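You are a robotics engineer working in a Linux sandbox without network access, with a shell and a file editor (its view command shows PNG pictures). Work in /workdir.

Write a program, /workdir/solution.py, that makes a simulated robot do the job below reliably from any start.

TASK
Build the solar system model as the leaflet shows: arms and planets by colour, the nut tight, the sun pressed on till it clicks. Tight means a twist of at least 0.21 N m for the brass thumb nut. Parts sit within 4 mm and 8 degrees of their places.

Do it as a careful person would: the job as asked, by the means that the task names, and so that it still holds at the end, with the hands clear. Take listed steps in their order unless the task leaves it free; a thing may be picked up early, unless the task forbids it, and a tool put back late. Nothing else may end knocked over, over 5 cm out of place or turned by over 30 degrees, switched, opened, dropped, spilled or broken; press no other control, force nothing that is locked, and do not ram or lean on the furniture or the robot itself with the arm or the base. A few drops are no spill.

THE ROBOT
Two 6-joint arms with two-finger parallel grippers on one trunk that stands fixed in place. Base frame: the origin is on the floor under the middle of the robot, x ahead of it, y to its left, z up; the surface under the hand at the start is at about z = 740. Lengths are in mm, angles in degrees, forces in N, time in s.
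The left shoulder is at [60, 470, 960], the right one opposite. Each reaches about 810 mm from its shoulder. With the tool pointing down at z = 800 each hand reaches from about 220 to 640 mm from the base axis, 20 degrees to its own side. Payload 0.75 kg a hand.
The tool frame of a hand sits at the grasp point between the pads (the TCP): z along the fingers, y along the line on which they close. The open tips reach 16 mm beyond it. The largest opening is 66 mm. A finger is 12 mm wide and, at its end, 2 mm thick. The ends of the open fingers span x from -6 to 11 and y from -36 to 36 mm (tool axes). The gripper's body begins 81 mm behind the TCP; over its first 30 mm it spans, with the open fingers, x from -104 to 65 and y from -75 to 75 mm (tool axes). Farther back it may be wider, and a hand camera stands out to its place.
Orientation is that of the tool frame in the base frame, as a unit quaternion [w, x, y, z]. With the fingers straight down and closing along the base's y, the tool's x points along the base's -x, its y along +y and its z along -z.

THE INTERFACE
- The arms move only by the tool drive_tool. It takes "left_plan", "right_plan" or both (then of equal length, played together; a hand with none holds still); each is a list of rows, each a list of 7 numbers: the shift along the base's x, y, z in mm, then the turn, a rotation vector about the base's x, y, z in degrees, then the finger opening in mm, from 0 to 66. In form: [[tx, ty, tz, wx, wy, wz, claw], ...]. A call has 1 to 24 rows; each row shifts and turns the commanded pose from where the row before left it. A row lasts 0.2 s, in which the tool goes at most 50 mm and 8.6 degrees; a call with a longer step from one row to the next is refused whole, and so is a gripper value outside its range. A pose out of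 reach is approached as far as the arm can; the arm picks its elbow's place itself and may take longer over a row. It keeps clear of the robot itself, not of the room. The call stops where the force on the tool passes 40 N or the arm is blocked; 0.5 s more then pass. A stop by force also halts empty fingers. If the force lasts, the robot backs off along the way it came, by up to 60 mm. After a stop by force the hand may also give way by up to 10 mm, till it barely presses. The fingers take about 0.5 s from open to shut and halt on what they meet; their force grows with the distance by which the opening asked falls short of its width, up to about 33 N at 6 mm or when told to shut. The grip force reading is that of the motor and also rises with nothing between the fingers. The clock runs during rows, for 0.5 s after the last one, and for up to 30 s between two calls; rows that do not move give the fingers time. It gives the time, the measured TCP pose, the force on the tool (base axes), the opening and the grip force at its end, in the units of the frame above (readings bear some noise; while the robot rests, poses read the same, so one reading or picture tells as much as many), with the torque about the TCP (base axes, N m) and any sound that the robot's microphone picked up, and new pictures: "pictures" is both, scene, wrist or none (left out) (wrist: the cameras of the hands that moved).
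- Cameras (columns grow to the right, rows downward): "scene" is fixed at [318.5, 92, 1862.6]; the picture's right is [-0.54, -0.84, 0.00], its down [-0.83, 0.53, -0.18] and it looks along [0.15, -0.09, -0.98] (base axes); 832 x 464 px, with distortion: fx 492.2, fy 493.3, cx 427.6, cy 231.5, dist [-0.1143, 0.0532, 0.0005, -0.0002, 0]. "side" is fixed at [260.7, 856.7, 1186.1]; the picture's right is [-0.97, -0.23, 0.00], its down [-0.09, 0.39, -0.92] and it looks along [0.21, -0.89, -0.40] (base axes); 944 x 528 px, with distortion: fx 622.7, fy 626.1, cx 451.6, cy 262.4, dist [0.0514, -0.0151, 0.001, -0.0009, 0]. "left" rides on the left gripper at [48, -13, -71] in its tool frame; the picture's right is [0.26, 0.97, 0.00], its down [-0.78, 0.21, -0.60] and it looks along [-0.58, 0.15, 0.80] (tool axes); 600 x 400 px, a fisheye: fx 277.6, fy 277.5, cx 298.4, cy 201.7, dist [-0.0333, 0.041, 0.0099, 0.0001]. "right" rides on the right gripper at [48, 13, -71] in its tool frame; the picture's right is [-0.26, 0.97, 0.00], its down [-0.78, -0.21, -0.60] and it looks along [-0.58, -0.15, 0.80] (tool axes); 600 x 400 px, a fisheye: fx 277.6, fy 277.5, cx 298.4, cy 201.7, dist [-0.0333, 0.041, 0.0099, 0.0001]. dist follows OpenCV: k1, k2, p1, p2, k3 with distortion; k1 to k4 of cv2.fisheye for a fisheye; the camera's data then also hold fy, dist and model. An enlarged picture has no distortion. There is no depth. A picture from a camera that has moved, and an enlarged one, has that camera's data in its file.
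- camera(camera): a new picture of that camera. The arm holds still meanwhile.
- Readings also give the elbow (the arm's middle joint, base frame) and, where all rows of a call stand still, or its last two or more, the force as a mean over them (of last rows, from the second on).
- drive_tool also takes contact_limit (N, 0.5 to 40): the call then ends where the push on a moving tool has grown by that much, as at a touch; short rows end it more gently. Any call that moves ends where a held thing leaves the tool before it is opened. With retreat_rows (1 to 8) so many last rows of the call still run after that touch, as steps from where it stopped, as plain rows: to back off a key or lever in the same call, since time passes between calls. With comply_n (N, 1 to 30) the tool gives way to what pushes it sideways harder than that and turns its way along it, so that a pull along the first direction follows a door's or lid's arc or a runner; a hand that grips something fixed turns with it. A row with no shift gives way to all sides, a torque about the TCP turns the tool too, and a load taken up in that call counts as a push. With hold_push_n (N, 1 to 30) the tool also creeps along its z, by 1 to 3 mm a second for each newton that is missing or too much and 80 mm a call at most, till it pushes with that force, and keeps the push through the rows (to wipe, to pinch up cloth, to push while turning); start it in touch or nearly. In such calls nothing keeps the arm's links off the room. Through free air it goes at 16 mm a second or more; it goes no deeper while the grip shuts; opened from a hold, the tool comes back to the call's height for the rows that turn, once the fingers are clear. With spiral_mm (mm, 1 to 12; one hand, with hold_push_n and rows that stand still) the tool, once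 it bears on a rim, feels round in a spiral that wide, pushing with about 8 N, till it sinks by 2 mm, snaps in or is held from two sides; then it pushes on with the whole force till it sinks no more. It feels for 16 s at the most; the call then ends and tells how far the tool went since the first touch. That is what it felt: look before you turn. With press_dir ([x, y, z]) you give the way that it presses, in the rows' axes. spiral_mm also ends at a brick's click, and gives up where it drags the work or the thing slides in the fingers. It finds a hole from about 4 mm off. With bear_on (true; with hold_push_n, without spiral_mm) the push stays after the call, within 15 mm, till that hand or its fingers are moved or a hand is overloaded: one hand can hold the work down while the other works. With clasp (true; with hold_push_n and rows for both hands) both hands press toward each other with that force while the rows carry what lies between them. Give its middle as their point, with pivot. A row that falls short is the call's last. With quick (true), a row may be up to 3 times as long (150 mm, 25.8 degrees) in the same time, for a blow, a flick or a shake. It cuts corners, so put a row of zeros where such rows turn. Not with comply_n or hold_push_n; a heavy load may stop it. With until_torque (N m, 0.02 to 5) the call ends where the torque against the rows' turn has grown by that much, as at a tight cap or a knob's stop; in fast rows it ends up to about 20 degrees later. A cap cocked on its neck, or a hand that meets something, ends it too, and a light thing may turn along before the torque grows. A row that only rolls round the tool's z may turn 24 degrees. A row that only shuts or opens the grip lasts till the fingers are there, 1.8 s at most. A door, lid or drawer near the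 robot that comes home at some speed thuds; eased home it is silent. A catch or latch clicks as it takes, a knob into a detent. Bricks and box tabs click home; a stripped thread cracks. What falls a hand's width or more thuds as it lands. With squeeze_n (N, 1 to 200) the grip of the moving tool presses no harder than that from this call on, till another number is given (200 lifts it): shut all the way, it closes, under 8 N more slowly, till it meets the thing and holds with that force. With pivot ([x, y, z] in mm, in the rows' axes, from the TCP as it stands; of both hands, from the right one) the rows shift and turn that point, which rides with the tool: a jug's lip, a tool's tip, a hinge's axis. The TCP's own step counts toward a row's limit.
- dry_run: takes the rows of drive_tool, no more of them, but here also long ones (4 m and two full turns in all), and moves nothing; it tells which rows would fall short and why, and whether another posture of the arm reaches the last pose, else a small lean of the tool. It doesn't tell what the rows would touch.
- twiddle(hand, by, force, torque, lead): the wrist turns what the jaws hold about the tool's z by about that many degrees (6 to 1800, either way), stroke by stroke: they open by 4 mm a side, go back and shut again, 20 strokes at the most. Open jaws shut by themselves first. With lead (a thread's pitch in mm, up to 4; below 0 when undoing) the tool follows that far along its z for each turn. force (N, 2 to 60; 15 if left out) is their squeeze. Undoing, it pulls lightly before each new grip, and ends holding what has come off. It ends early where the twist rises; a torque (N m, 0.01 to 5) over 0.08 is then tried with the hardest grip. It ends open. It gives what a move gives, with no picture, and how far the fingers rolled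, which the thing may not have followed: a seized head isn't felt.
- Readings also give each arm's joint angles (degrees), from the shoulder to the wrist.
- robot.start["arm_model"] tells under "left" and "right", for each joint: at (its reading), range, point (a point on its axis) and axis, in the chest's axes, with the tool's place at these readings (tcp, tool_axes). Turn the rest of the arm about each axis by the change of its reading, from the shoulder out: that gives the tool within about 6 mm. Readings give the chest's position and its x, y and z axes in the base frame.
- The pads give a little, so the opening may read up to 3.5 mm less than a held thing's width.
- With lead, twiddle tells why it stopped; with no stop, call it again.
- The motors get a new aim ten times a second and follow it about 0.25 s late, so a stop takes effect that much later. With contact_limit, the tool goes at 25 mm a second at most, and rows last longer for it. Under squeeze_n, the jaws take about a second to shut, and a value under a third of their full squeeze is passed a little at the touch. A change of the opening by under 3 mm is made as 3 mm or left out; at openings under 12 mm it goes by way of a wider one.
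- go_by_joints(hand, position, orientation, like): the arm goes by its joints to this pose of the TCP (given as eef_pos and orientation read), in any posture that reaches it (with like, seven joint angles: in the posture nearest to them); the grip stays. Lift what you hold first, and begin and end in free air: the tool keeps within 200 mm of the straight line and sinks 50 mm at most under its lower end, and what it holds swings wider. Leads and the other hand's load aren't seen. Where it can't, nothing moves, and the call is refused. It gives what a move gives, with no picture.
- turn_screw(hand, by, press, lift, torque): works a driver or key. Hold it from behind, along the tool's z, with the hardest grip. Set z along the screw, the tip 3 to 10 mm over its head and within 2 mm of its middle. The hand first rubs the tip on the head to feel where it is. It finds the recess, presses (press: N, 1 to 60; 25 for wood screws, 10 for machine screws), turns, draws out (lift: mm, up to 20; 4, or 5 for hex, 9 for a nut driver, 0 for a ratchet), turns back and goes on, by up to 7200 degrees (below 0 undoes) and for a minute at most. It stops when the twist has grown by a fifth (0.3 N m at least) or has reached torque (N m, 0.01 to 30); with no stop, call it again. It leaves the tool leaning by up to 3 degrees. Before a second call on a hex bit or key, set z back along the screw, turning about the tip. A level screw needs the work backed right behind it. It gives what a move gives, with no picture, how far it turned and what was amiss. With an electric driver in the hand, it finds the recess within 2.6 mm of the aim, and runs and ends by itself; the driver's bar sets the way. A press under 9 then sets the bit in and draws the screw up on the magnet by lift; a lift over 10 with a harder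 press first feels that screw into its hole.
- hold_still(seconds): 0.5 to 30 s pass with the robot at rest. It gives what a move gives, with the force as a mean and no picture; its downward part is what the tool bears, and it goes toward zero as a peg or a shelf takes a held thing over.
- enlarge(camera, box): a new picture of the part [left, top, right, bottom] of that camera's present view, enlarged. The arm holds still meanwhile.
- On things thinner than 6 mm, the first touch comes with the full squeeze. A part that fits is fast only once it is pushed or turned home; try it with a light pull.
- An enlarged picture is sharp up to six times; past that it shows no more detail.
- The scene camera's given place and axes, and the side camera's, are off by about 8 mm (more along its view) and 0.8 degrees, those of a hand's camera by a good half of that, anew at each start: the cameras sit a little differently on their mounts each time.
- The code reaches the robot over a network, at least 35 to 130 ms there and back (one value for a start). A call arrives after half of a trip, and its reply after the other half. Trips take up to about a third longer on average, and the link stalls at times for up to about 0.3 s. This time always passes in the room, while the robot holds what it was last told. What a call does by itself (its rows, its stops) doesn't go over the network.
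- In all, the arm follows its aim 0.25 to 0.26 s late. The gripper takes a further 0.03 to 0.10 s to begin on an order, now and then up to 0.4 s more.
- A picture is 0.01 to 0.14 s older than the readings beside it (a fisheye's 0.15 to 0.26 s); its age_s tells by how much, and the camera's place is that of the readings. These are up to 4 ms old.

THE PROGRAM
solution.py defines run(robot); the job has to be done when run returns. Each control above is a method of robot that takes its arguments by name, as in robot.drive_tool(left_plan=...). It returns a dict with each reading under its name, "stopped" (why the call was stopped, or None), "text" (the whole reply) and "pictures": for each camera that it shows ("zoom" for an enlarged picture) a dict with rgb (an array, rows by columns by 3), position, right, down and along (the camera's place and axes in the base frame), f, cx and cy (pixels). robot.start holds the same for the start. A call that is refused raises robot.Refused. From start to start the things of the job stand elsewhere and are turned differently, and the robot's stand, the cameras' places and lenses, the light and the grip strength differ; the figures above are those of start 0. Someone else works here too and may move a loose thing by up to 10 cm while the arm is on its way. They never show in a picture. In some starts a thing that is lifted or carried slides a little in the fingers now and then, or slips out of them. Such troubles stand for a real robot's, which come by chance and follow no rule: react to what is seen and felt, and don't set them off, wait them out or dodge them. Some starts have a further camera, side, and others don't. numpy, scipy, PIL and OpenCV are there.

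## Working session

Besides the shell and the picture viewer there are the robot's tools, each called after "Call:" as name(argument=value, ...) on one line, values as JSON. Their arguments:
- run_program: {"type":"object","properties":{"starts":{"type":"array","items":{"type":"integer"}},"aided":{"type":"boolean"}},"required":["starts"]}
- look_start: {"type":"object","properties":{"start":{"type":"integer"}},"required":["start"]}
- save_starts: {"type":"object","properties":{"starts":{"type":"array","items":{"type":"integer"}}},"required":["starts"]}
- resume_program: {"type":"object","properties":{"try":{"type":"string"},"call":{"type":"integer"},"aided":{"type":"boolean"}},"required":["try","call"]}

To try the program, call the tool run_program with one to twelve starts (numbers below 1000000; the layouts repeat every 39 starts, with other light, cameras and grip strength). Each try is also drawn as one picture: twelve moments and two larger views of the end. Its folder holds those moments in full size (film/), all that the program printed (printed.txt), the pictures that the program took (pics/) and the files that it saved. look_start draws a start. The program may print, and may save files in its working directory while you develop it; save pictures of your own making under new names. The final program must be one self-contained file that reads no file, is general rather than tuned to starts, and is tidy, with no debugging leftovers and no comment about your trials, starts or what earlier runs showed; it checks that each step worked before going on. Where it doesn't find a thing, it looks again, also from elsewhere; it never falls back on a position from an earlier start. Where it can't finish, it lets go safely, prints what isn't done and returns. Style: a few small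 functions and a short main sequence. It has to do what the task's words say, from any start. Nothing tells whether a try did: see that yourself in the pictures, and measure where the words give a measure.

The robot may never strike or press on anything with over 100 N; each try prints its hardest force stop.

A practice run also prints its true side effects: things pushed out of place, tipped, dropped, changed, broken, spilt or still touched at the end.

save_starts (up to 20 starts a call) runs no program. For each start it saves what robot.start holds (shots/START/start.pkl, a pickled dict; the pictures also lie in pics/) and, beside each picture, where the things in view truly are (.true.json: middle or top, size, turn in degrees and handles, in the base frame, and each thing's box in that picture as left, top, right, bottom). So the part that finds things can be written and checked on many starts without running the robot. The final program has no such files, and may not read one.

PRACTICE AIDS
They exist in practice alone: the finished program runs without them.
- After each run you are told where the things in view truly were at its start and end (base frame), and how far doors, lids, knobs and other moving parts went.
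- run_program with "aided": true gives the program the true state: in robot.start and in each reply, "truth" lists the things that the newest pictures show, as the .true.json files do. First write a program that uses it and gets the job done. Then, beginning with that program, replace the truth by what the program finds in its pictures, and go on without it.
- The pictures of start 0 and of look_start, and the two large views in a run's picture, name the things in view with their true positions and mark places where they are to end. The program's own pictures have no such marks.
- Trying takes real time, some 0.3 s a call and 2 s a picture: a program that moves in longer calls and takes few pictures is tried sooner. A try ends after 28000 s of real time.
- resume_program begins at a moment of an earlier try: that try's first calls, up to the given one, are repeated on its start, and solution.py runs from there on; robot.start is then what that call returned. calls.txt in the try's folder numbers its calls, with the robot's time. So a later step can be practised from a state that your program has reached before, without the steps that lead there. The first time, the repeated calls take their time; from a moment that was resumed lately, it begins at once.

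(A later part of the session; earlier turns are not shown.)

```bash
cd /workdir && cat src/k_site.py src/g_bench.py src/b_colour.py
```

```text
# ---------------------------------------------------------------- making room for the model
PIN_RADII = np.array([SOCKET_RING + length - 12 for _, _, length, _ in PLANETS.values()])
SWEEP = np.maximum(PIN_RADII + [radius for *_, radius in PLANETS.values()], 95)


def gap_to_site(points, base, middles):
    """For each middle that the base may be slid to, how far points lie outside the finished model there and outside the base's way."""
    offsets, ways = points[:, :2] - middles[:, None, :2], (base[:3, 3] - middles)[:, None, :2]
    turns = np.degrees(np.arctan2(offsets[..., 1], offsets[..., 0])) - bearing(base[:3, 0])
    along = np.clip((offsets * ways).sum(-1) / ((ways ** 2).sum(-1) + 1), 0, 1)
    beside = np.linalg.norm(offsets - along[..., None] * ways, axis=-1) - 75
    return np.minimum(np.linalg.norm(offsets, axis=-1) - np.interp(turns, np.arange(0, 360, 45), SWEEP, period=360), beside)


def gaps_of_parts(bench, middles):
    return {part: gap_to_site(at(part.T, part.skin[:40]), bench.base.T, middles).min(1) for part in bench.loose()}


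def choose_site(bench):
    """The place on bare table for the base's middle at which the hands reach all its seats and few parts are in the way."""
    start = bench.base.T
    middles = np.vstack([start[:3, 3], bench.places[np.minimum(bench.rim, bench.off_boards()) > 92]])
    pins = middles[:, None] + [radius * heading(bearing(start[:3, 0]) + 45 * i) for i, radius in enumerate(PIN_RADII)]

    def beyond(hand, points, reach):
        return np.maximum(np.linalg.norm(points[..., :2] - shoulder(hand)[:2], axis=-1) - reach, 0)

    costs = (beyond('right', middles, 550) / 18) ** 2 + (beyond('left', middles, 570) / 50) ** 2
    costs += ((beyond('right', pins, 600) / 70) ** 2 + np.maximum(bench.edge + 20 - pins[..., 0], 0) / 90).sum(1)
    costs += ((beyond('right', pins[:, :3], 570) / 25) ** 2).sum(1) + (np.maximum(STAND + 65 - pins[..., 0].min(1), 0) / 15) ** 2
    costs += np.linalg.norm(middles - start[:3, 3], axis=1) / 200
    costs += sum((2 if part.kind == 'arm' else 1.2) * np.clip((40 - gap) / 20, 0, 1) for part, gap in gaps_of_parts(bench, middles).items())
    note('site', start[:3, 3], bearing(start[:3, 0]), costs[0], middles[costs.argmin()], costs.min())
    return middles[costs.argmin()]


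def in_the_way(bench):
    return [part for part, gap in gaps_of_parts(bench, bench.site[None]).items() if gap[0] < 20]


def spare_holds(hand, part, choices, takers=()):
    """The holds by which a hand can lay a part on the table or a board, away from the other parts and from the model's site,
    and in reach of the takers. A ball, which may roll, is kept far from the table's rim."""
    bench, places, off_boards = hand.bench, hand.bench.places, hand.bench.off_boards()
    others = np.vstack([at(other.T, other.skin[:40]) for other in bench.loose() + bench.model() if other is not part])
    gaps = [np.min([bench.rim, np.abs(off_boards), distances(bench.walls(TABLE + BOARD), places + 12 * Z)], 0) + 15,
            gap_to_site(places, bench.base.T, bench.site[None])[0] - 15, cdist(places[:, :2], others[:, :2]).min(1) - 10]
    costs = np.exp((35 + part.size - np.min(gaps, 0)) / 15) + np.exp((70 + 60 * part.stemmed - bench.rim) / 30)
    far = {name: np.exp((np.linalg.norm(places - shoulder(name), axis=1) - 650) / 40) for name in SIDE}
    costs += sum(far[each.name] for each in {hand, *takers}) + np.minimum(far['right'], 2 * PASSING)
    spots = np.argsort(costs)[(100 * RANDOM.random(150) ** 4).astype(int)]
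    R = Rotation.from_rotvec(RANDOM.uniform(0, 2 * np.pi, (150, 1)) * Z).as_matrix() @ RANDOM.choice([*part.rests, part.T[:3, :3]], 150)
    heights = BOARD * (off_boards[spots] < 0) - (R @ part.skin.T)[:, 2].min(1)
    lying = poses(places[spots] - R @ part.middle * [1, 1, 0] + heights[:, None] * Z, R)
    return holds(hand, choices, lying, costs[spots], Room(bench.solids(part) + bench.walls()), (7,), lambda grasp: TABLE - 4)


def set_down(hand, takers=()):
    """Lays the held part down at a spare place."""
    part = hand.held
    hold = spare_holds(hand, part, [present_hold(hand).grasp], takers)[0]
    if hold.T is None:
        raise Trouble(f'there is no place to lay the {part.name} down')
    tool = hold.T @ hold.grasp.G
    park(hand.other)
    travel(hand, above_clutter(hand, tool, Z))
    hand.line_to(pose(12 * Z) @ tool, within=4, tries=2, mm=25)
    hand.line_to(tool, tries=1, mm=4)
    hand.push(1, 1)
    note('set down', part.name, part.centre, int(angle(part.T[:3, 2], Z)), hand.miss(tool))
    let_go(hand, 7)
    withdraw(hand)


def spare_plan(bench, part, takers):
    """The hold by which to pick a part up so that the same hand can lay it down at a spare place."""
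    routes, part.grasps = [], []
    for good_enough in (9, 12, 20, 40, 40, np.inf):
        choices = grasps(bench.hands[0], part)
        routes += [Route(a.cost + b.cost, a, b) for hand in bench.hands
                   for a, b in zip(pick_holds(hand, part, choices), spare_holds(hand, part, choices, takers))]
        if cheapest(routes).cost < good_enough:
            note('SPARE', part.name, len(part.grasps), cheapest(routes).cost, brief(cheapest(routes).first))
            return cheapest(routes).first
    raise Trouble(f'no hand can take the {part.name} out of the way')


def clear_away(bench, part, takers=()):
    """Moves a loose part out of the model's way, to where the takers reach it."""
    if not part.carrier:
        views = locate(bench, part)
        pick(part, spare_plan(bench, part, takers), views)
    set_down(part.carrier, takers)
    locate(bench, part)


def drag_plan(bench):
    """The hand, the grasp at the post and the tool poses by which to slide the base to its site."""
    start, choices, ways = bench.base.T, grasps(bench.hands[0], bench.base), []
    stations = poses(np.linspace(start[:3, 3], bench.site, 12), [start[:3, :3]] * 12)
    tools = stations[None] @ np.array([grasp.G for grasp in choices])[:, None]
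    for hand in bench.hands:
        q = hand.solve(np.concatenate([pose(70 * Z) @ tools[:, :1], tools], 1))
        costs = strain(q).max(1) + (angle(tools[:, 0, :3, 2], -Z) / 25) ** 2 - 2 * np.abs(tools[:, 0, :3, 1] @ unit(bench.site - start[:3, 3]))
        costs[np.abs(np.diff(q, axis=1)).max((1, 2)) > 45] = np.inf
        ways.append((costs.min(), hand, choices[costs.argmin()], tools[costs.argmin()]))
    cost, *way = min(ways, key=lambda way: way[0])
    if cost == np.inf:
        raise Trouble('no hand reaches the base')
    return way


def drag_base(bench):
    """Slides the base to its site by its post, with some of its weight taken off the table."""
    base, (hand, grasp, tools) = bench.base, drag_plan(bench)
    hand.opening = 30
    park(hand.other)
    travel(hand, pose(70 * Z) @ tools[0])
    hand.line_to(pose(60 * Z) @ tools[0])
    hand.line_to(tools[0], mm=15)
    take(hand, base, grasp)
    hand.lean(5 * Z)
    shift = pose(hand.T[:3, 3] - tools[0][:3, 3])
    hand.along([shift @ tool for tool in tools[1:]], mm=15)
    hand.push(2, 1)
    let_go(hand, 11)
    base.put(upright(base.T))
    hand.line_to(pose(75 * Z) @ hand.T, within=8, tries=2, mm=15)
    locate_base(bench)
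    note('dragged', base.T[:3, 3] - bench.site, bearing(base.T[:3, 0]))


# ---------------------------------------------------------------- the robot at its table
CLUTTER = TABLE + 75  # whatever lies loose on the table or the boards stays below this level
STAND = 178.  # the robot's stand reaches so far ahead


class Bench:
    """The robot with its two hands, and all that is known of the parts on the table."""

    def __init__(self, robot):
        self.robot, self.readings = robot, robot.start
        self.hands = [Hand(self, name) for name in SIDE]
        self.parts, self.boards = make_parts(), make_boards()
        self.base, self.site, self.edge, self.places, self.rim = self.parts['base'], None, 210., None, None
        self.snags, self.clicks = [], 0

    def call(self, control, **arguments):
        try:
            reply = getattr(self.robot, control)(**arguments)
        except self.robot.Refused as refusal:
            raise Trouble(f'the robot refused a move: {refusal}')
        if 'left_eef_pos' in reply:
            self.readings = reply
        self.clicks += any('heard' in line and ('click' in line or 'snap' in line) for line in reply['text'].splitlines())
        return reply

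    def free_hand(self, point):
        """The empty hand that is best placed for a point."""
        return min((hand for hand in self.hands if not hand.held), key=lambda hand: norm(shoulder(hand.name) - point))

    def solids(self, *but):
        return [s for part in self.parts.values() if part not in but and part.local is not None for s in placed(part.solids, part.T)]

    def loose(self):
        return [part for part in self.parts.values() if part.on and not part.carrier and part.local is not None]

    def model(self):
        """The base and the parts that are seated on it."""
        return [part for part in self.parts.values() if part.seated]

    def arms(self):
        return [part for part in self.model() if part.kind == 'arm']

    def load(self, arm):
        """An arm and the parts that are seated on it, from the lowest up."""
        return [arm] + [top for part in self.model() if part.on is arm for top in self.load(part)]

    def fitted(self):
        """The solids of the seated parts, in the base's frame."""
        return [s for part in self.model()[1:] for s in placed(part.solids, inv(self.base.T) @ part.T)]

    def walls(self, level=TABLE):
        """The robot's own stand, the back of the table, where the leaflet leans, and what of the boards rises over a level."""
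        boards = [s for board in self.boards if board.local is not None for s in placed(board.solids, board.T)]
        return [box([-300, -700, 0], [STAND, 700, 836], 'black'),
                box([0, -700, -50], [300, 700, 280], 'unknown', pose([self.edge + 430, 0, TABLE], rot(30 * Y))),
                *(s for s in boards if s.T[2, 3] + s.half[2] > level + 4)]

    def room(self, hand, more=()):
        """All that a hand has to keep clear of on its way."""
        clutter = box([self.edge, -700, 0], [1000, 700, CLUTTER], 'unknown')
        return Room(self.solids(hand.held) + self.walls(CLUTTER) + hand.other.solids() + [clutter, *more])

    def on_table(self, places):
        return (places[:, 0] > self.edge - 30) & (places[:, 0] < self.edge + 450) & (np.abs(places[:, 1]) < 640)

    def off_boards(self):
        """How far each place of the table lies outside the boards' outlines."""
        outside = [np.abs(at(inv(board.T), self.places)[:, :2]) - board.solids[0].half[:2] for board in self.boards]
        return np.max(outside, 2).min(0)


# ---------------------------------------------------------------- colours
# Each paint: its colour in good light, how much it may gleam, and how common it is in a picture.
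PAINTS = {
    'table': ((196, 183, 160), .02, 8), 'wood': ((216, 180, 122), .02, 8), 'black': ((34, 33, 33), .02, 2),
    'floor': ((150, 75, 48), .03, 1), 'navy': ((34, 44, 92), .06, 1), 'brass': ((160, 118, 22), .03, 1),
    'brown': ((140, 82, 46), .02, 1), 'sun': ((236, 168, 20), .03, 1), 'grey': ((120, 120, 126), .15, 1),
    'white': ((222, 218, 216), .08, 1), 'blue': ((32, 82, 172), .15, 1), 'red': ((190, 34, 40), .15, 1),
    'orange': ((226, 114, 46), .15, 1), 'yellow': ((212, 180, 48), .15, 1), 'teal': ((36, 160, 154), .15, 1),
    'purple': ((112, 60, 170), .15, 1), 'hole': ((44, 34, 20), .0, .2), 'stone': ((134, 131, 128), .1, .3),
    'rust': ((178, 54, 38), .1, .5), 'amber': ((208, 126, 50), .05, .5), 'gold': ((200, 164, 44), .08, .5)}
PAINT = {name: i for i, name in enumerate([*PAINTS, 'unknown'])}
UNKNOWN = PAINT['unknown']
PALE = [PAINT[name] for name in ('grey', 'white', 'stone')]
BINS = np.array([72, 72, 14])
RANDOM = np.random.default_rng(0)


def tint(rgb):
    """Red and blue against green, and the brightness, all as logarithms."""
    logs = np.log(rgb + 6.)
    return np.stack([logs[..., 0] - logs[..., 1], logs[..., 2] - logs[..., 1], logs.max(-1)], -1)


def colour_cell(rgb):
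    t = tint(rgb)
    place = np.concatenate([.5 + np.arcsinh(t[..., :2] / .3) / 6, (t[..., 2:] - 2.8) / 2.8], -1)
    return np.clip(place * BINS, 0, BINS - 1).astype(np.int32) @ np.array([BINS[1] * BINS[2], BINS[2], 1], np.int32)


def paint_beliefs(exposure, n=100000):
    """For each paint and each cell of the colour space: the belief that a pixel shows that paint, where it is looked for."""
    odds = []
    for colour, gleam, _ in PAINTS.values():
        shade = exposure * np.exp(RANDOM.triangular(-2.6, -.1, .7, (n, 1)))
        white = shade * RANDOM.exponential(1, (n, 1)) * RANDOM.choice([.006, gleam, 4 * gleam], (n, 1), p=[.67, .25, .08])
        light = shade * (np.array(colour) / 255 * RANDOM.normal(1, .022, (n, 3))) ** 2.2 + white
        rgb = np.clip(255 * light ** (1 / 2.2) + RANDOM.normal(0, 1.5, (n, 3)), 0, 255)
        counts = np.bincount(colour_cell(rgb), minlength=BINS.prod()).reshape(BINS) / n
        odds.append((.9 * gaussian_filter(counts, .6) + .1 * gaussian_filter(counts, (2.5, 2.5, 1))).ravel())
    odds, weight = np.array(odds), np.array([[paint[2]] for paint in PAINTS.values()])
    beliefs = 6 * odds / ((odds * weight).sum(0) + (6 - weight) * odds + 1e-5)
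    return np.vstack([beliefs, 0 * beliefs[0]]).astype(np.float32)


BELIEF = np.hstack([paint_beliefs(exposure) for exposure in (1, 2.5)])


def belief_columns(rgb, cast):
    """For each pixel of a picture, its column of BELIEF; the second half of the columns is for overexposed pictures."""
    glaring = np.percentile(rgb[::4, ::4, 1], 85) > 240
    return colour_cell(np.where(rgb > 250, rgb, rgb * np.exp(-np.insert(cast, 1, 0)).astype(np.float32))) + np.int32(glaring * BINS.prod())


def white_balance(rgb, cast):
    """The colour cast of a picture, told from the table in it; the cast given is kept where little of the table shows."""
    t = tint(rgb[::4, ::4].reshape(-1, 3))
    t = t[(t[:, 2] > 4.5) & (t[:, 2] < 5.5), :2] - tint(np.array(PAINTS['table'][0]))[:2]
    found = cast
    for width in (.06, .04, .03):
        near = np.exp(-.5 * ((t - found) ** 2).sum(1) / width ** 2)
        found = (near @ t + 300 * cast) / (near.sum() + 300)
    return found
```

```bash
cd /workdir && grep -h "CHECK" runs/04[01]_start*/log.txt runs/03[89]_start*/log.txt | awk '{for(i=1;i<=NF;i++) if($i=="CHECK"){j=i+1; n=$j; if($(j+1)=="arm"||$(j+1)=="disc"){n=n"_"$(j+1); j++}; s=$(j+1); if (s<0.2) print n, s, $(j+2), $(j+3), $(j+4), $(j+5)}}' | sort | head -50; grep -h "seen rise" runs/04[01]_start*/log.txt | cut -c1-100 | awk '{print $4,$5,$6}' | sort | tr '\n' ';'; grep -h dragged runs/041_start*/log.txt | cut -c1-90
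```

```text
mercury 0.13 [-0.2 0.3 -0. -0.4
mercury 0.17 [-0.5 0.7 -0.1 -1.1
mercury 0.18 [ 3.5 0.9 -2.7
mercury 0.19 [ 3.8 0.3 -0.
neptune_arm 0.15 [ 0.2 0.4 -0.2
nut 0.07 [-0. 0. 6.2 0.1
nut 0.11 [ 0.2 -0.5 8.1
nut 0.12 [ 0.1 -0.6 8.2
nut 0.17 [ 0.2 0.2 5.6
saturn 0.14 [ 0.1 -0.4 -0.
saturn 0.16 [ 0.1 1.1 -2.
saturn 0.17 [-0.4 0.5 -0. 1.2
saturn 0.18 [-0.8 -1. -0.9 0.2
saturn_arm 0.17 [-0.1 -0.9 1.5 4.2
seen rise nut;seen rise nut;seen rise nut;seen rise nut;seen rise nut;seen rise nut;seen rise nut;seen rise nut;seen rise nut;seen rise nut;seen rise nut;seen rise nut;seen rise nut;seen rise nut;seen rise nut;seen rise nut;seen rise nut;seen rise nut;seen rise nut;seen rise sun;seen rise sun;seen rise sun;seen rise sun;seen rise sun;seen rise sun;seen rise sun;seen rise sun;seen rise sun;seen rise sun;seen rise sun;seen rise sun;seen rise sun;seen rise sun;seen rise sun;seen rise sun;[1101 c347 t771] dragged [4.7 3.  0. ] 8.11
[1615 c476 t1094] dragged [25.7 11.8  0. ] 173.28
[931 c258 t648] dragged [ 12.7 -10.4   0. ] 167.12
[1283 c356 t864] dragged [17.4 11.9  0. ] 57.19
[1195 c341 t810] dragged [19.6  4.7  0. ] 1.06
[1279 c381 t880] dragged [13.5 -3.6  0. ] 90.13
[1149 c308 t762] dragged [25.9 15.6  0. ] 0.19
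[1036 c294 t680] dragged [11.3 -7.5  0. ] -152.07
[1271 c361 t850] dragged [15.8  9.4  0. ] -173.18
[949 c258 t638] dragged [ 1.3 10.1  0. ] -136.30
```

```bash
cd /workdir && cat src/f_hand.py; cat dev.py
```

```text
# ---------------------------------------------------------------- the hands
OPEN = 66.
STILL = np.zeros(6)
MOUNT = {hand: pose([48, 12.8 * s, -70.9], axes([-.58, -.155 * s, .8], [-.259 * s, .966, 0])) for hand, s in SIDE.items()}
FLAW_SPREAD = np.array([[20, 20, 3, .4, .4, 4], [1.5, 1.5, 1.5, .3, 3, .3], [1.5, 1.5, 1.5, .3, 3, .3], [1.5, 1.5, 1.5, .3, .3, 4],
                        [.7, .7, .7, .2, 4, .2], [.5, .5, .3, .2, .2, 4], [8, 8, 8, .6, .6, .6]]).ravel()
BAND = np.array([.23, .8, .36, .17, .38, .18])  # degrees by which friction lets each joint trail its aim
TREMOR = np.array([.05, .15, .2, .12, .22, .15])  # degrees by which each joint misses when it moves
STIFFNESS = np.array([43, 265, 227, 10.4, 37, 10.4])  # N m per radian
SUBSETS = np.array([[i >> j & 1 for j in range(6)] for i in range(1, 64)], bool)
FINGER = np.array([(-73, -25, 19, 5, 28), (-48, -33, 27, 4, 28), (16, -2.5, 8, 0, 2)])  # z, x from and to, y from and to


def finger_points(levels, across):
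    """Points round the outline of one shut finger at each level along it."""
    ends = [[np.interp(z, FINGER[:, 0], column) for column in FINGER.T] for z in levels]
    return np.array([(x, y, z) for z, x0, x1, y0, y1 in ends for x in np.linspace(x0, x1, across) for y in (y0, y1)])


def body_solids(side):
    """The gripper's rail, its housing, the camera, the bracket opposite and the wrist."""
    return [box([-22, -75, -98], [24, 75, -73], 'black'), box([-42, -22, -135], [30, 22, -87], 'black'),
            box([24, 13 * side - 11, -94], [63, 13 * side + 11, -72], 'black'), box([-104, -23, -138], [-42, 23, -96], 'black'),
            box([-40, -40, -225], [40, 40, -135], 'black')]


def lattice(solid):
    """Points about 14 mm apart on the faces of a box."""
    grid = np.stack(np.meshgrid(*[np.linspace(-1, 1, int(h / 7) + 2) for h in solid.half]), -1).reshape(-1, 3)
    return at(solid.T, grid[np.abs(grid).max(1) == 1] * solid.half)


class Trouble(Exception):
    """A step did not work as it should."""


class Hopeless(Exception):
    """The job cannot be finished."""


class Hand:
    """One arm with its gripper and camera. Poses are true ones: the readings corrected by the flaws found in calibration."""

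    def __init__(self, bench, name):
        self.bench, self.name, self.side = bench, name, SIDE[name]
        self.opening, self.held, self.cast, self.sightings, self.failures = OPEN, None, np.zeros(2), [], []
        self.body, self.slack = body_solids(self.side), np.zeros(6)
        self.fingers = [Hull(finger_points(FINGER[:, 0], 2) * [1, s, 1], 'black') for s in (-1, 1)]
        finger, body = finger_points(24 - np.geomspace(8, 97, 14), 5), np.vstack([lattice(s) for s in self.body])
        self.points = np.vstack([finger, finger * [1, -1, 1], body])
        self.travel = np.repeat([.5 * Y, -.5 * Y, 0 * Y], [len(finger), len(finger), len(body)], 0)
        self.radii = np.r_[np.tile(.04 * (16 - finger[:, 2]), 2), np.full(len(body), 5.), np.full(12, 45.)]
        self.set_flaws(np.zeros(42))

    def set_flaws(self, flaws):
        self.flaws = flaws
        *self.joint_flaws, camera = (pose(f[:3], rot(f[3:])) for f in flaws.reshape(7, 6))
        self.mount = MOUNT[self.name] @ camera
        self.zeros = flaws[[5, 10, 16, 23, 28, 35]] * [self.side, 1, 1, self.side, 1, self.side]

    @property
    def other(self):
        return next(hand for hand in self.bench.hands if hand is not self)

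    def reads(self, what):
        return self.bench.readings[self.name + '_' + what]

    def joints(self):
        return np.delete(self.reads('joint angles'), 2)

    def told(self):
        return pose(self.reads('eef_pos'), Rotation.from_quat(np.roll(self.reads('orientation'), -1)).as_matrix())

    def true_at(self, q):
        return links(self.name, q, self.joint_flaws)[-1]

    def error_at(self, q):
        return self.true_at(q) @ inv(forward(self.name, q))

    @property
    def T(self):
        return self.error_at(self.joints()) @ self.told()

    def solve(self, T):
        """The joint readings at which the tool is at these poses."""
        return inverse(self.name, pose(-self.flaws[:3]) @ T) - self.zeros

    def bones(self, T, q):
        """The shoulder, the elbow and the wrist."""
        swing, lift = self.side * (q[0] + self.zeros[0]), np.radians(q[1] + self.zeros[1] + ELBOW_SET)
        top = shoulder(self.name) + self.flaws[:3]
        return top, top + UPPER * (np.sin(lift) * heading(swing) + np.cos(lift) * Z), at(T, -HAND * Z)

    def skin(self, T, q, opening):
        """Points and radii of balls that cover the gripper and the arm."""
        top, elbow, wrist = self.bones(T, q)
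        arm = [np.linspace(top, elbow, 7)[2:], np.linspace(elbow, wrist, 8)[1:]]
        return np.vstack([at(T, self.points + opening * self.travel), *arm]), self.radii

    def gripper(self, T, opening):
        fingers = [finger.moved(T @ pose(s * opening / 2 * Y)) for finger, s in zip(self.fingers, (-1, 1))]
        return fingers + placed(self.body, T)

    def solids(self, T=None, opening=None):
        """The gripper and the arm as solids, at a tool pose or where they are now."""
        T, opening = (self.T, self.reads('finger_gap')) if T is None else (T, opening)
        bones = self.bones(T, self.solve(T))
        return self.gripper(T, opening) + [box([-38, -38, -20], [38, 38, norm(b - a)], 'black', pose(a, axes(b - a, Z + .01 * X)))
                                           for a, b in zip(bones, bones[1:])]

    def drive(self, steps, **options):
        rows = [[*map(float, step), float(self.opening)] for step in steps]
        for i in range(0, len(rows), 24):
            reply = self.bench.call('drive_tool', **{self.name + '_plan': rows[i:i + 24]}, **options)
            if reply['stopped']:
                self.slack = np.zeros(6)
                break
        self.check_grip()
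        return reply

    def roll(self, degrees, rate, rest=0, **options):
        """Turns the tool about its own axis, clockwise as seen from the wrist, by so many degrees a row."""
        n = int(abs(degrees) / rate) + 1
        self.slack = np.zeros(6)
        return self.drive([np.r_[0, 0, 0, self.told()[:3, 2] * degrees / n]] * n + [STILL] * rest, **options)

    def twist(self):
        """The torque with which the tool turns clockwise."""
        return -self.told()[:3, 2] @ self.reads('ft_torque')

    def check_grip(self):
        part = self.held
        if part and self.reads('finger_gap') < part.grasp.width * .65 - 1.5:
            self.held = None
            part.put(pose((TABLE + 20 - part.centre[2]) * Z) @ part.T)
            raise Trouble(f'the {part.name} slipped out of the {self.name} hand')

    def set_opening(self, opening, **options):
        self.opening = float(np.clip(opening, 0, OPEN))
        self.drive([STILL] * 3, **options)

    def swing(self, stations, mm=40., rest=0, **options):
        """Moves the aim through these joint readings one after the other, by at most so many mm a row.
        Each joint's friction band is taken up first, so that all joints set off together."""
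        start = q = self.joints()
        way, slack = [q], self.slack
        for goal in stations:
            fine = [forward(self.name, x) for x in np.linspace(q, goal, 7)]
            moves = np.array([gap_between(a, b) for a, b in zip(fine, fine[1:])])
            n = int(6 * max(np.linalg.norm(moves[:, :3], axis=1).max() / mm, np.linalg.norm(moves[:, 3:], axis=1).max() / 7.3)) + 1
            way, q = way + list(np.linspace(q, goal, n + 1)[1:]), goal
        trails = BAND * np.sign(np.diff(way, axis=0).round(4))
        aims = [start, start + trails[0] - slack, *(way[1:] + trails - slack)]
        aims = aims[:2] + [x for a, b in zip(aims[1:], aims[2:]) for x in np.linspace(a, b, 2 + self.too_far(a, b))[1:]]
        tools = [forward(self.name, aim) for aim in aims]
        reply = self.drive([gap_between(a, b) for a, b in zip(tools, tools[1:])] + [STILL] * rest, **options)
        if not reply['stopped']:
            self.slack = np.clip(trails[-1] + (q - self.joints()) * (np.abs(q - start).max() < 6), -BAND, BAND)
        return reply

    def too_far(self, a, b):
        step = gap_between(forward(self.name, a), forward(self.name, b))
        return norm(step[:3]) > 49 or norm(step[3:]) > 8.5

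    def jacobian(self, point):
        """How a point that rides with the tool shifts, and how the tool turns, for a degree of each joint."""
        frames = np.array(links(self.name, self.joints(), self.joint_flaws)[:6])
        spins = np.einsum('nij,nj->ni', frames[:, :3, :3], [self.side * Z, Y, Y, self.side * Z, Y, self.side * Z])
        return np.vstack([np.radians(np.cross(spins, point - frames[:, :3, 3])).T, spins.T])

    def miss(self, T, point=12 * Z):
        """How far a point of the tool is from where it is with the tool at T, and how far the tool is turned from there."""
        return gap_between(self.T @ pose(point), T @ pose(point))

    def along(self, way, **options):
        """Moves the tool through true poses."""
        stations = self.solve(np.array([self.T, *way]))
        spare = np.minimum(stations - Q_LOW, Q_HIGH - stations)
        if (spare[-1] < np.minimum(spare[0], 0) - 3).any():
            raise Trouble(f'a place is out of the {self.name} hand\'s reach')
        return self.swing(stations[1:] - stations[0] + self.joints(), **options)

    def line_to(self, T, within=2., tries=3, point=12 * Z, weights=(1, 1, 1, .7, .7, .7), **options):
        """Goes straight to T, then corrects what is left with those joints whose move gains more than their tremor loses.
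        It gives up when something holds the hand back. Returns the weighted miss."""
        for _ in range(tries):
            miss = self.miss(T, point)
            if norm(miss * weights) < within:
                break
            if norm(miss[:3]) > 8 or norm(miss[3:]) > 4:
                step, n = gap_between(self.T, T), int(norm(miss) / 25) + 1
                reply = self.along([nudge(self.T, step * (i + 1) / n) for i in range(n)], **options)
            else:
                J = np.array(weights)[:, None] * self.jacobian(at(self.T, point))
                moves = [subset * np.linalg.lstsq(J * subset, miss * weights, rcond=None)[0] for subset in SUBSETS]
                best = min(moves, key=lambda move: norm(J @ move - miss * weights) ** 2 + norm(J * TREMOR * (move != 0)) ** 2)
                reply = self.swing([self.joints() + best], **options)
            if reply['stopped'] or 4 < .8 * norm(miss[:3]) < norm(self.miss(T, point)[:3]):
                break
        return norm(self.miss(T, point) * weights)

    def lean(self, force, point=12 * Z, **options):
        """Adds to the aim what makes the soft joints press with this force at a point of the tool."""
        torques = np.degrees(self.jacobian(at(self.T, point))[:3]).T @ force / 1000
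        return self.swing([self.joints() + np.degrees(torques / STIFFNESS)], **options)

    def push(self, force, seconds, **options):
        """Goes straight down until it presses with this force."""
        here, below = (forward(self.name, q)[:3, 3] for q in self.solve(np.array([self.T, pose(-15 * Z) @ self.T])))
        self.drive([STILL] * int(5 * seconds), hold_push_n=force, press_dir=unit(below - here).tolist(), **options)
        self.slack = np.zeros(6)

    def picture(self, target, radius):
        """An enlarged view of what lies within a radius of a point."""
        p = at(inv(self.T @ self.mount), target)
        middle = np.clip(np.array([298, 201]) + 277 * np.radians(angle(p, Z)) * unit(p[:2]), 0, [599, 399])
        half = max(277 * np.arctan(radius / norm(p)), 34)
        frame = np.clip([middle - half, middle + half], 0, [599, 399]).astype(int)
        view = View(self.bench.call('enlarge', camera=self.name, box=frame.ravel().tolist())['pictures']['zoom'], self.cast)
        view.joints = self.joints()
        view.T, view.hiders = self.camera_at(view), self.solids()[:2] + self.other.solids()
        return view

    def camera_at(self, view):
        return self.error_at(view.joints) @ view.told @ inv(MOUNT[self.name]) @ self.mount

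    def find_flaws(self):
        """Finds the flaws of the joints and of the camera's mount that explain all sightings of the base."""
        def misfit(flaws):
            self.set_flaws(flaws)
            return np.concatenate([weight @ gap_between(T, self.camera_at(view) @ seen)
                                   for view, seen, T, weight in self.sightings] + [flaws / FLAW_SPREAD])
        flaws = self.flaws
        for i in range(4):
            r = misfit(flaws)
            if i < 2:
                J = np.array([(misfit(flaws + d) - r) / .01 for d in .01 * np.eye(42)]).T
            w = 1 / (1 + (r / 3) ** 2 * (i > 0))
            flaws = flaws - np.linalg.solve((J.T * w) @ J, (J.T * w) @ r)
        self.set_flaws(flaws)


def facing(yaw, lean=0., way=0.):
    """Tool axes with the fingers down and the camera toward the bearing yaw; the hand leans toward the bearing way."""
    return rot(lean * heading(way + 90)) @ axes(-Z, heading(yaw))


def random_axes(n, lean):
    """Random tool axes with the fingers within so many degrees of straight down."""
    tilts = Rotation.from_rotvec(lean * RANDOM.random((n, 1)) ** .6 * unit(RANDOM.normal(size=(n, 3)) * [1, 1, 0]), degrees=True)
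    return tilts.as_matrix() @ axes(-Z, RANDOM.normal(size=(n, 3)))


# ---------------------------------------------------------------- dev
import sys, pickle, time, os, traceback
np.set_printoptions(precision=1,suppress=True,linewidth=200)
LOG=None; BENCH=None; T0=time.time(); NV=[0]; LIMIT=[40]
def fmt(x):
    if isinstance(x,(float,np.floating)): return '%.2f'%x
    return str(x)
CAP=[1e9]
def note(*a):
    global LOG
    if a[0]=='STATE' and time.time()-T0>CAP[0]: raise Hopeless('dev time')
    LOG=LOG or open('log.txt','w',buffering=1)
    if a[0]=='TROUBLE':
        LIMIT[0]-=1
        if not isinstance(a[1],Trouble): a=(*a,traceback.format_exc()[-700:])
        if LIMIT[0]<0: LOG.write(f'{a}\n'); raise Hopeless('dev limit')
    LOG.write('[%d c%d t%.0f] '%(time.time()-T0,getattr(BENCH,'calls',0),BENCH.readings['time'] if BENCH else 0)+' '.join(map(fmt,a))+'\n')
def brief(x): return f"({x.hand.name} c{x.cost:.1f} p{x.grasp.point.round()} w{x.grasp.width} z{x.grasp.G[:3,2].round(1)} lean{-1 if x.T is None else int(angle((x.T @ x.grasp.G)[:3, 2], -Z))} o{x.opening})"
_call=Bench.call
def call(self,control,**k):
    self.calls=getattr(self,'calls',0)+1
    r=_call(self,control,**k); t=r.get('text','')
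    odd=[l for l in t.split('\n') if l and not l.startswith(('time','left','right','chest','stops so far'))]
    if control not in('enlarge','camera') and (r.get('stopped') or odd): note('REPLY',control,r.get('stopped'),' | '.join(odd)[:330])
    return r
Bench.call=call
_swing=Hand.swing
def swing(self,stations,mm=40.,rest=0,**k):
    q0,s0=self.joints(),self.slack.copy(); r=_swing(self,stations,mm,rest,**k)
    if len(stations):
        with open('swings.pkl','ab') as f: pickle.dump((self.name,q0,s0,np.array(stations),self.joints(),mm,rest,self.bench.calls,r['time']),f)
    return r
Hand.swing=swing
_picture=Hand.picture
def keep(v,name='scene'):
    v.n=NV[0]; NV[0]+=1
    d=dict(v.__dict__); d['rgb']=np.clip(v.rgb+.5,0,255).astype(np.uint8); d.pop('cells'); d['hiders']=[s.__dict__ for s in v.hiders]
    d['parts']={n:p.T for n,p in BENCH.parts.items() if p.local is not None}; d['hand']=name; d['tools']={h.name:h.T for h in BENCH.hands}
    d['rgb']=cv2.imencode('.jpg',d['rgb'][...,::-1],[1,95])[1]; d['carriers']={n:p.carrier.name for n,p in BENCH.parts.items() if p.carrier}
    pickle.dump(d,open(f'v{v.n:03d}.pkl','wb')); note('pic',v.n,d['hand']); return v
def picture(self,*a): return keep(_picture(self,*a),self.name)
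Hand.picture=picture
def save(b,tag):
    name=lambda c:None if c is None else c.name
    tag=tag.replace(' ','_')
    pickle.dump(dict(time=b.readings['time'],q=[h.joints() for h in b.hands],slack=[h.slack for h in b.hands],edge=b.edge,boards=[x.local for x in b.boards],places=b.places,rim=b.rim,site=b.site,hands={h.name:(h.flaws,h.cast,h.opening,name(h.held)) for h in b.hands},
        parts={n:(name(p.carrier),p.local,tuple(p.grasp) if getattr(p,'grasp',None) else None) for n,p in b.parts.items()}),open(f'state_{tag}.pkl','wb')); note('STATE',tag)
def restore(b,f):
    d=pickle.load(open(f,'rb')); b.edge=d['edge']; b.places=d.get('places'); b.rim=d.get('rim'); b.site=d.get('site'); al={**b.parts,**{h.name:h for h in b.hands},None:None}
    for x,l in zip(b.boards,d.get('boards',[])): x.local=l
    for h in b.hands: fl,h.cast,h.opening,held=d['hands'][h.name]; h.set_flaws(fl); h.held=al[held]
    for n,(c,l,g) in d['parts'].items(): p=b.parts[n]; p.carrier,p.local,p.grasp=al[c],l,Grasp(*g) if g else None
def resume(b):
    import glob
    for f in sorted(glob.glob('../*/state_*.pkl'))[::-1]:
        d=pickle.load(open(f,'rb'))
        if abs(d.get('time',-9)-b.readings['time'])<3 and np.abs(np.array(d['q'])-[h.joints() for h in b.hands]).max()<3:
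            restore(b,f); note('RESUMED',f)
            for h,s in zip(b.hands,d['slack']): h.slack=s
            return True
_init=Bench.__init__
def init(self,robot):
    global BENCH
    _init(self,robot); BENCH=self
Bench.__init__=init
_run=run
def run(robot):
    global build
    if 'experiment' in globals(): build=experiment
    try: _run(robot)
    except Exception: note(traceback.format_exc()); print("EXC")
    import resource; note('END cpu',time.process_time(),'rss',resource.getrusage(0).ru_maxrss//1000)
```

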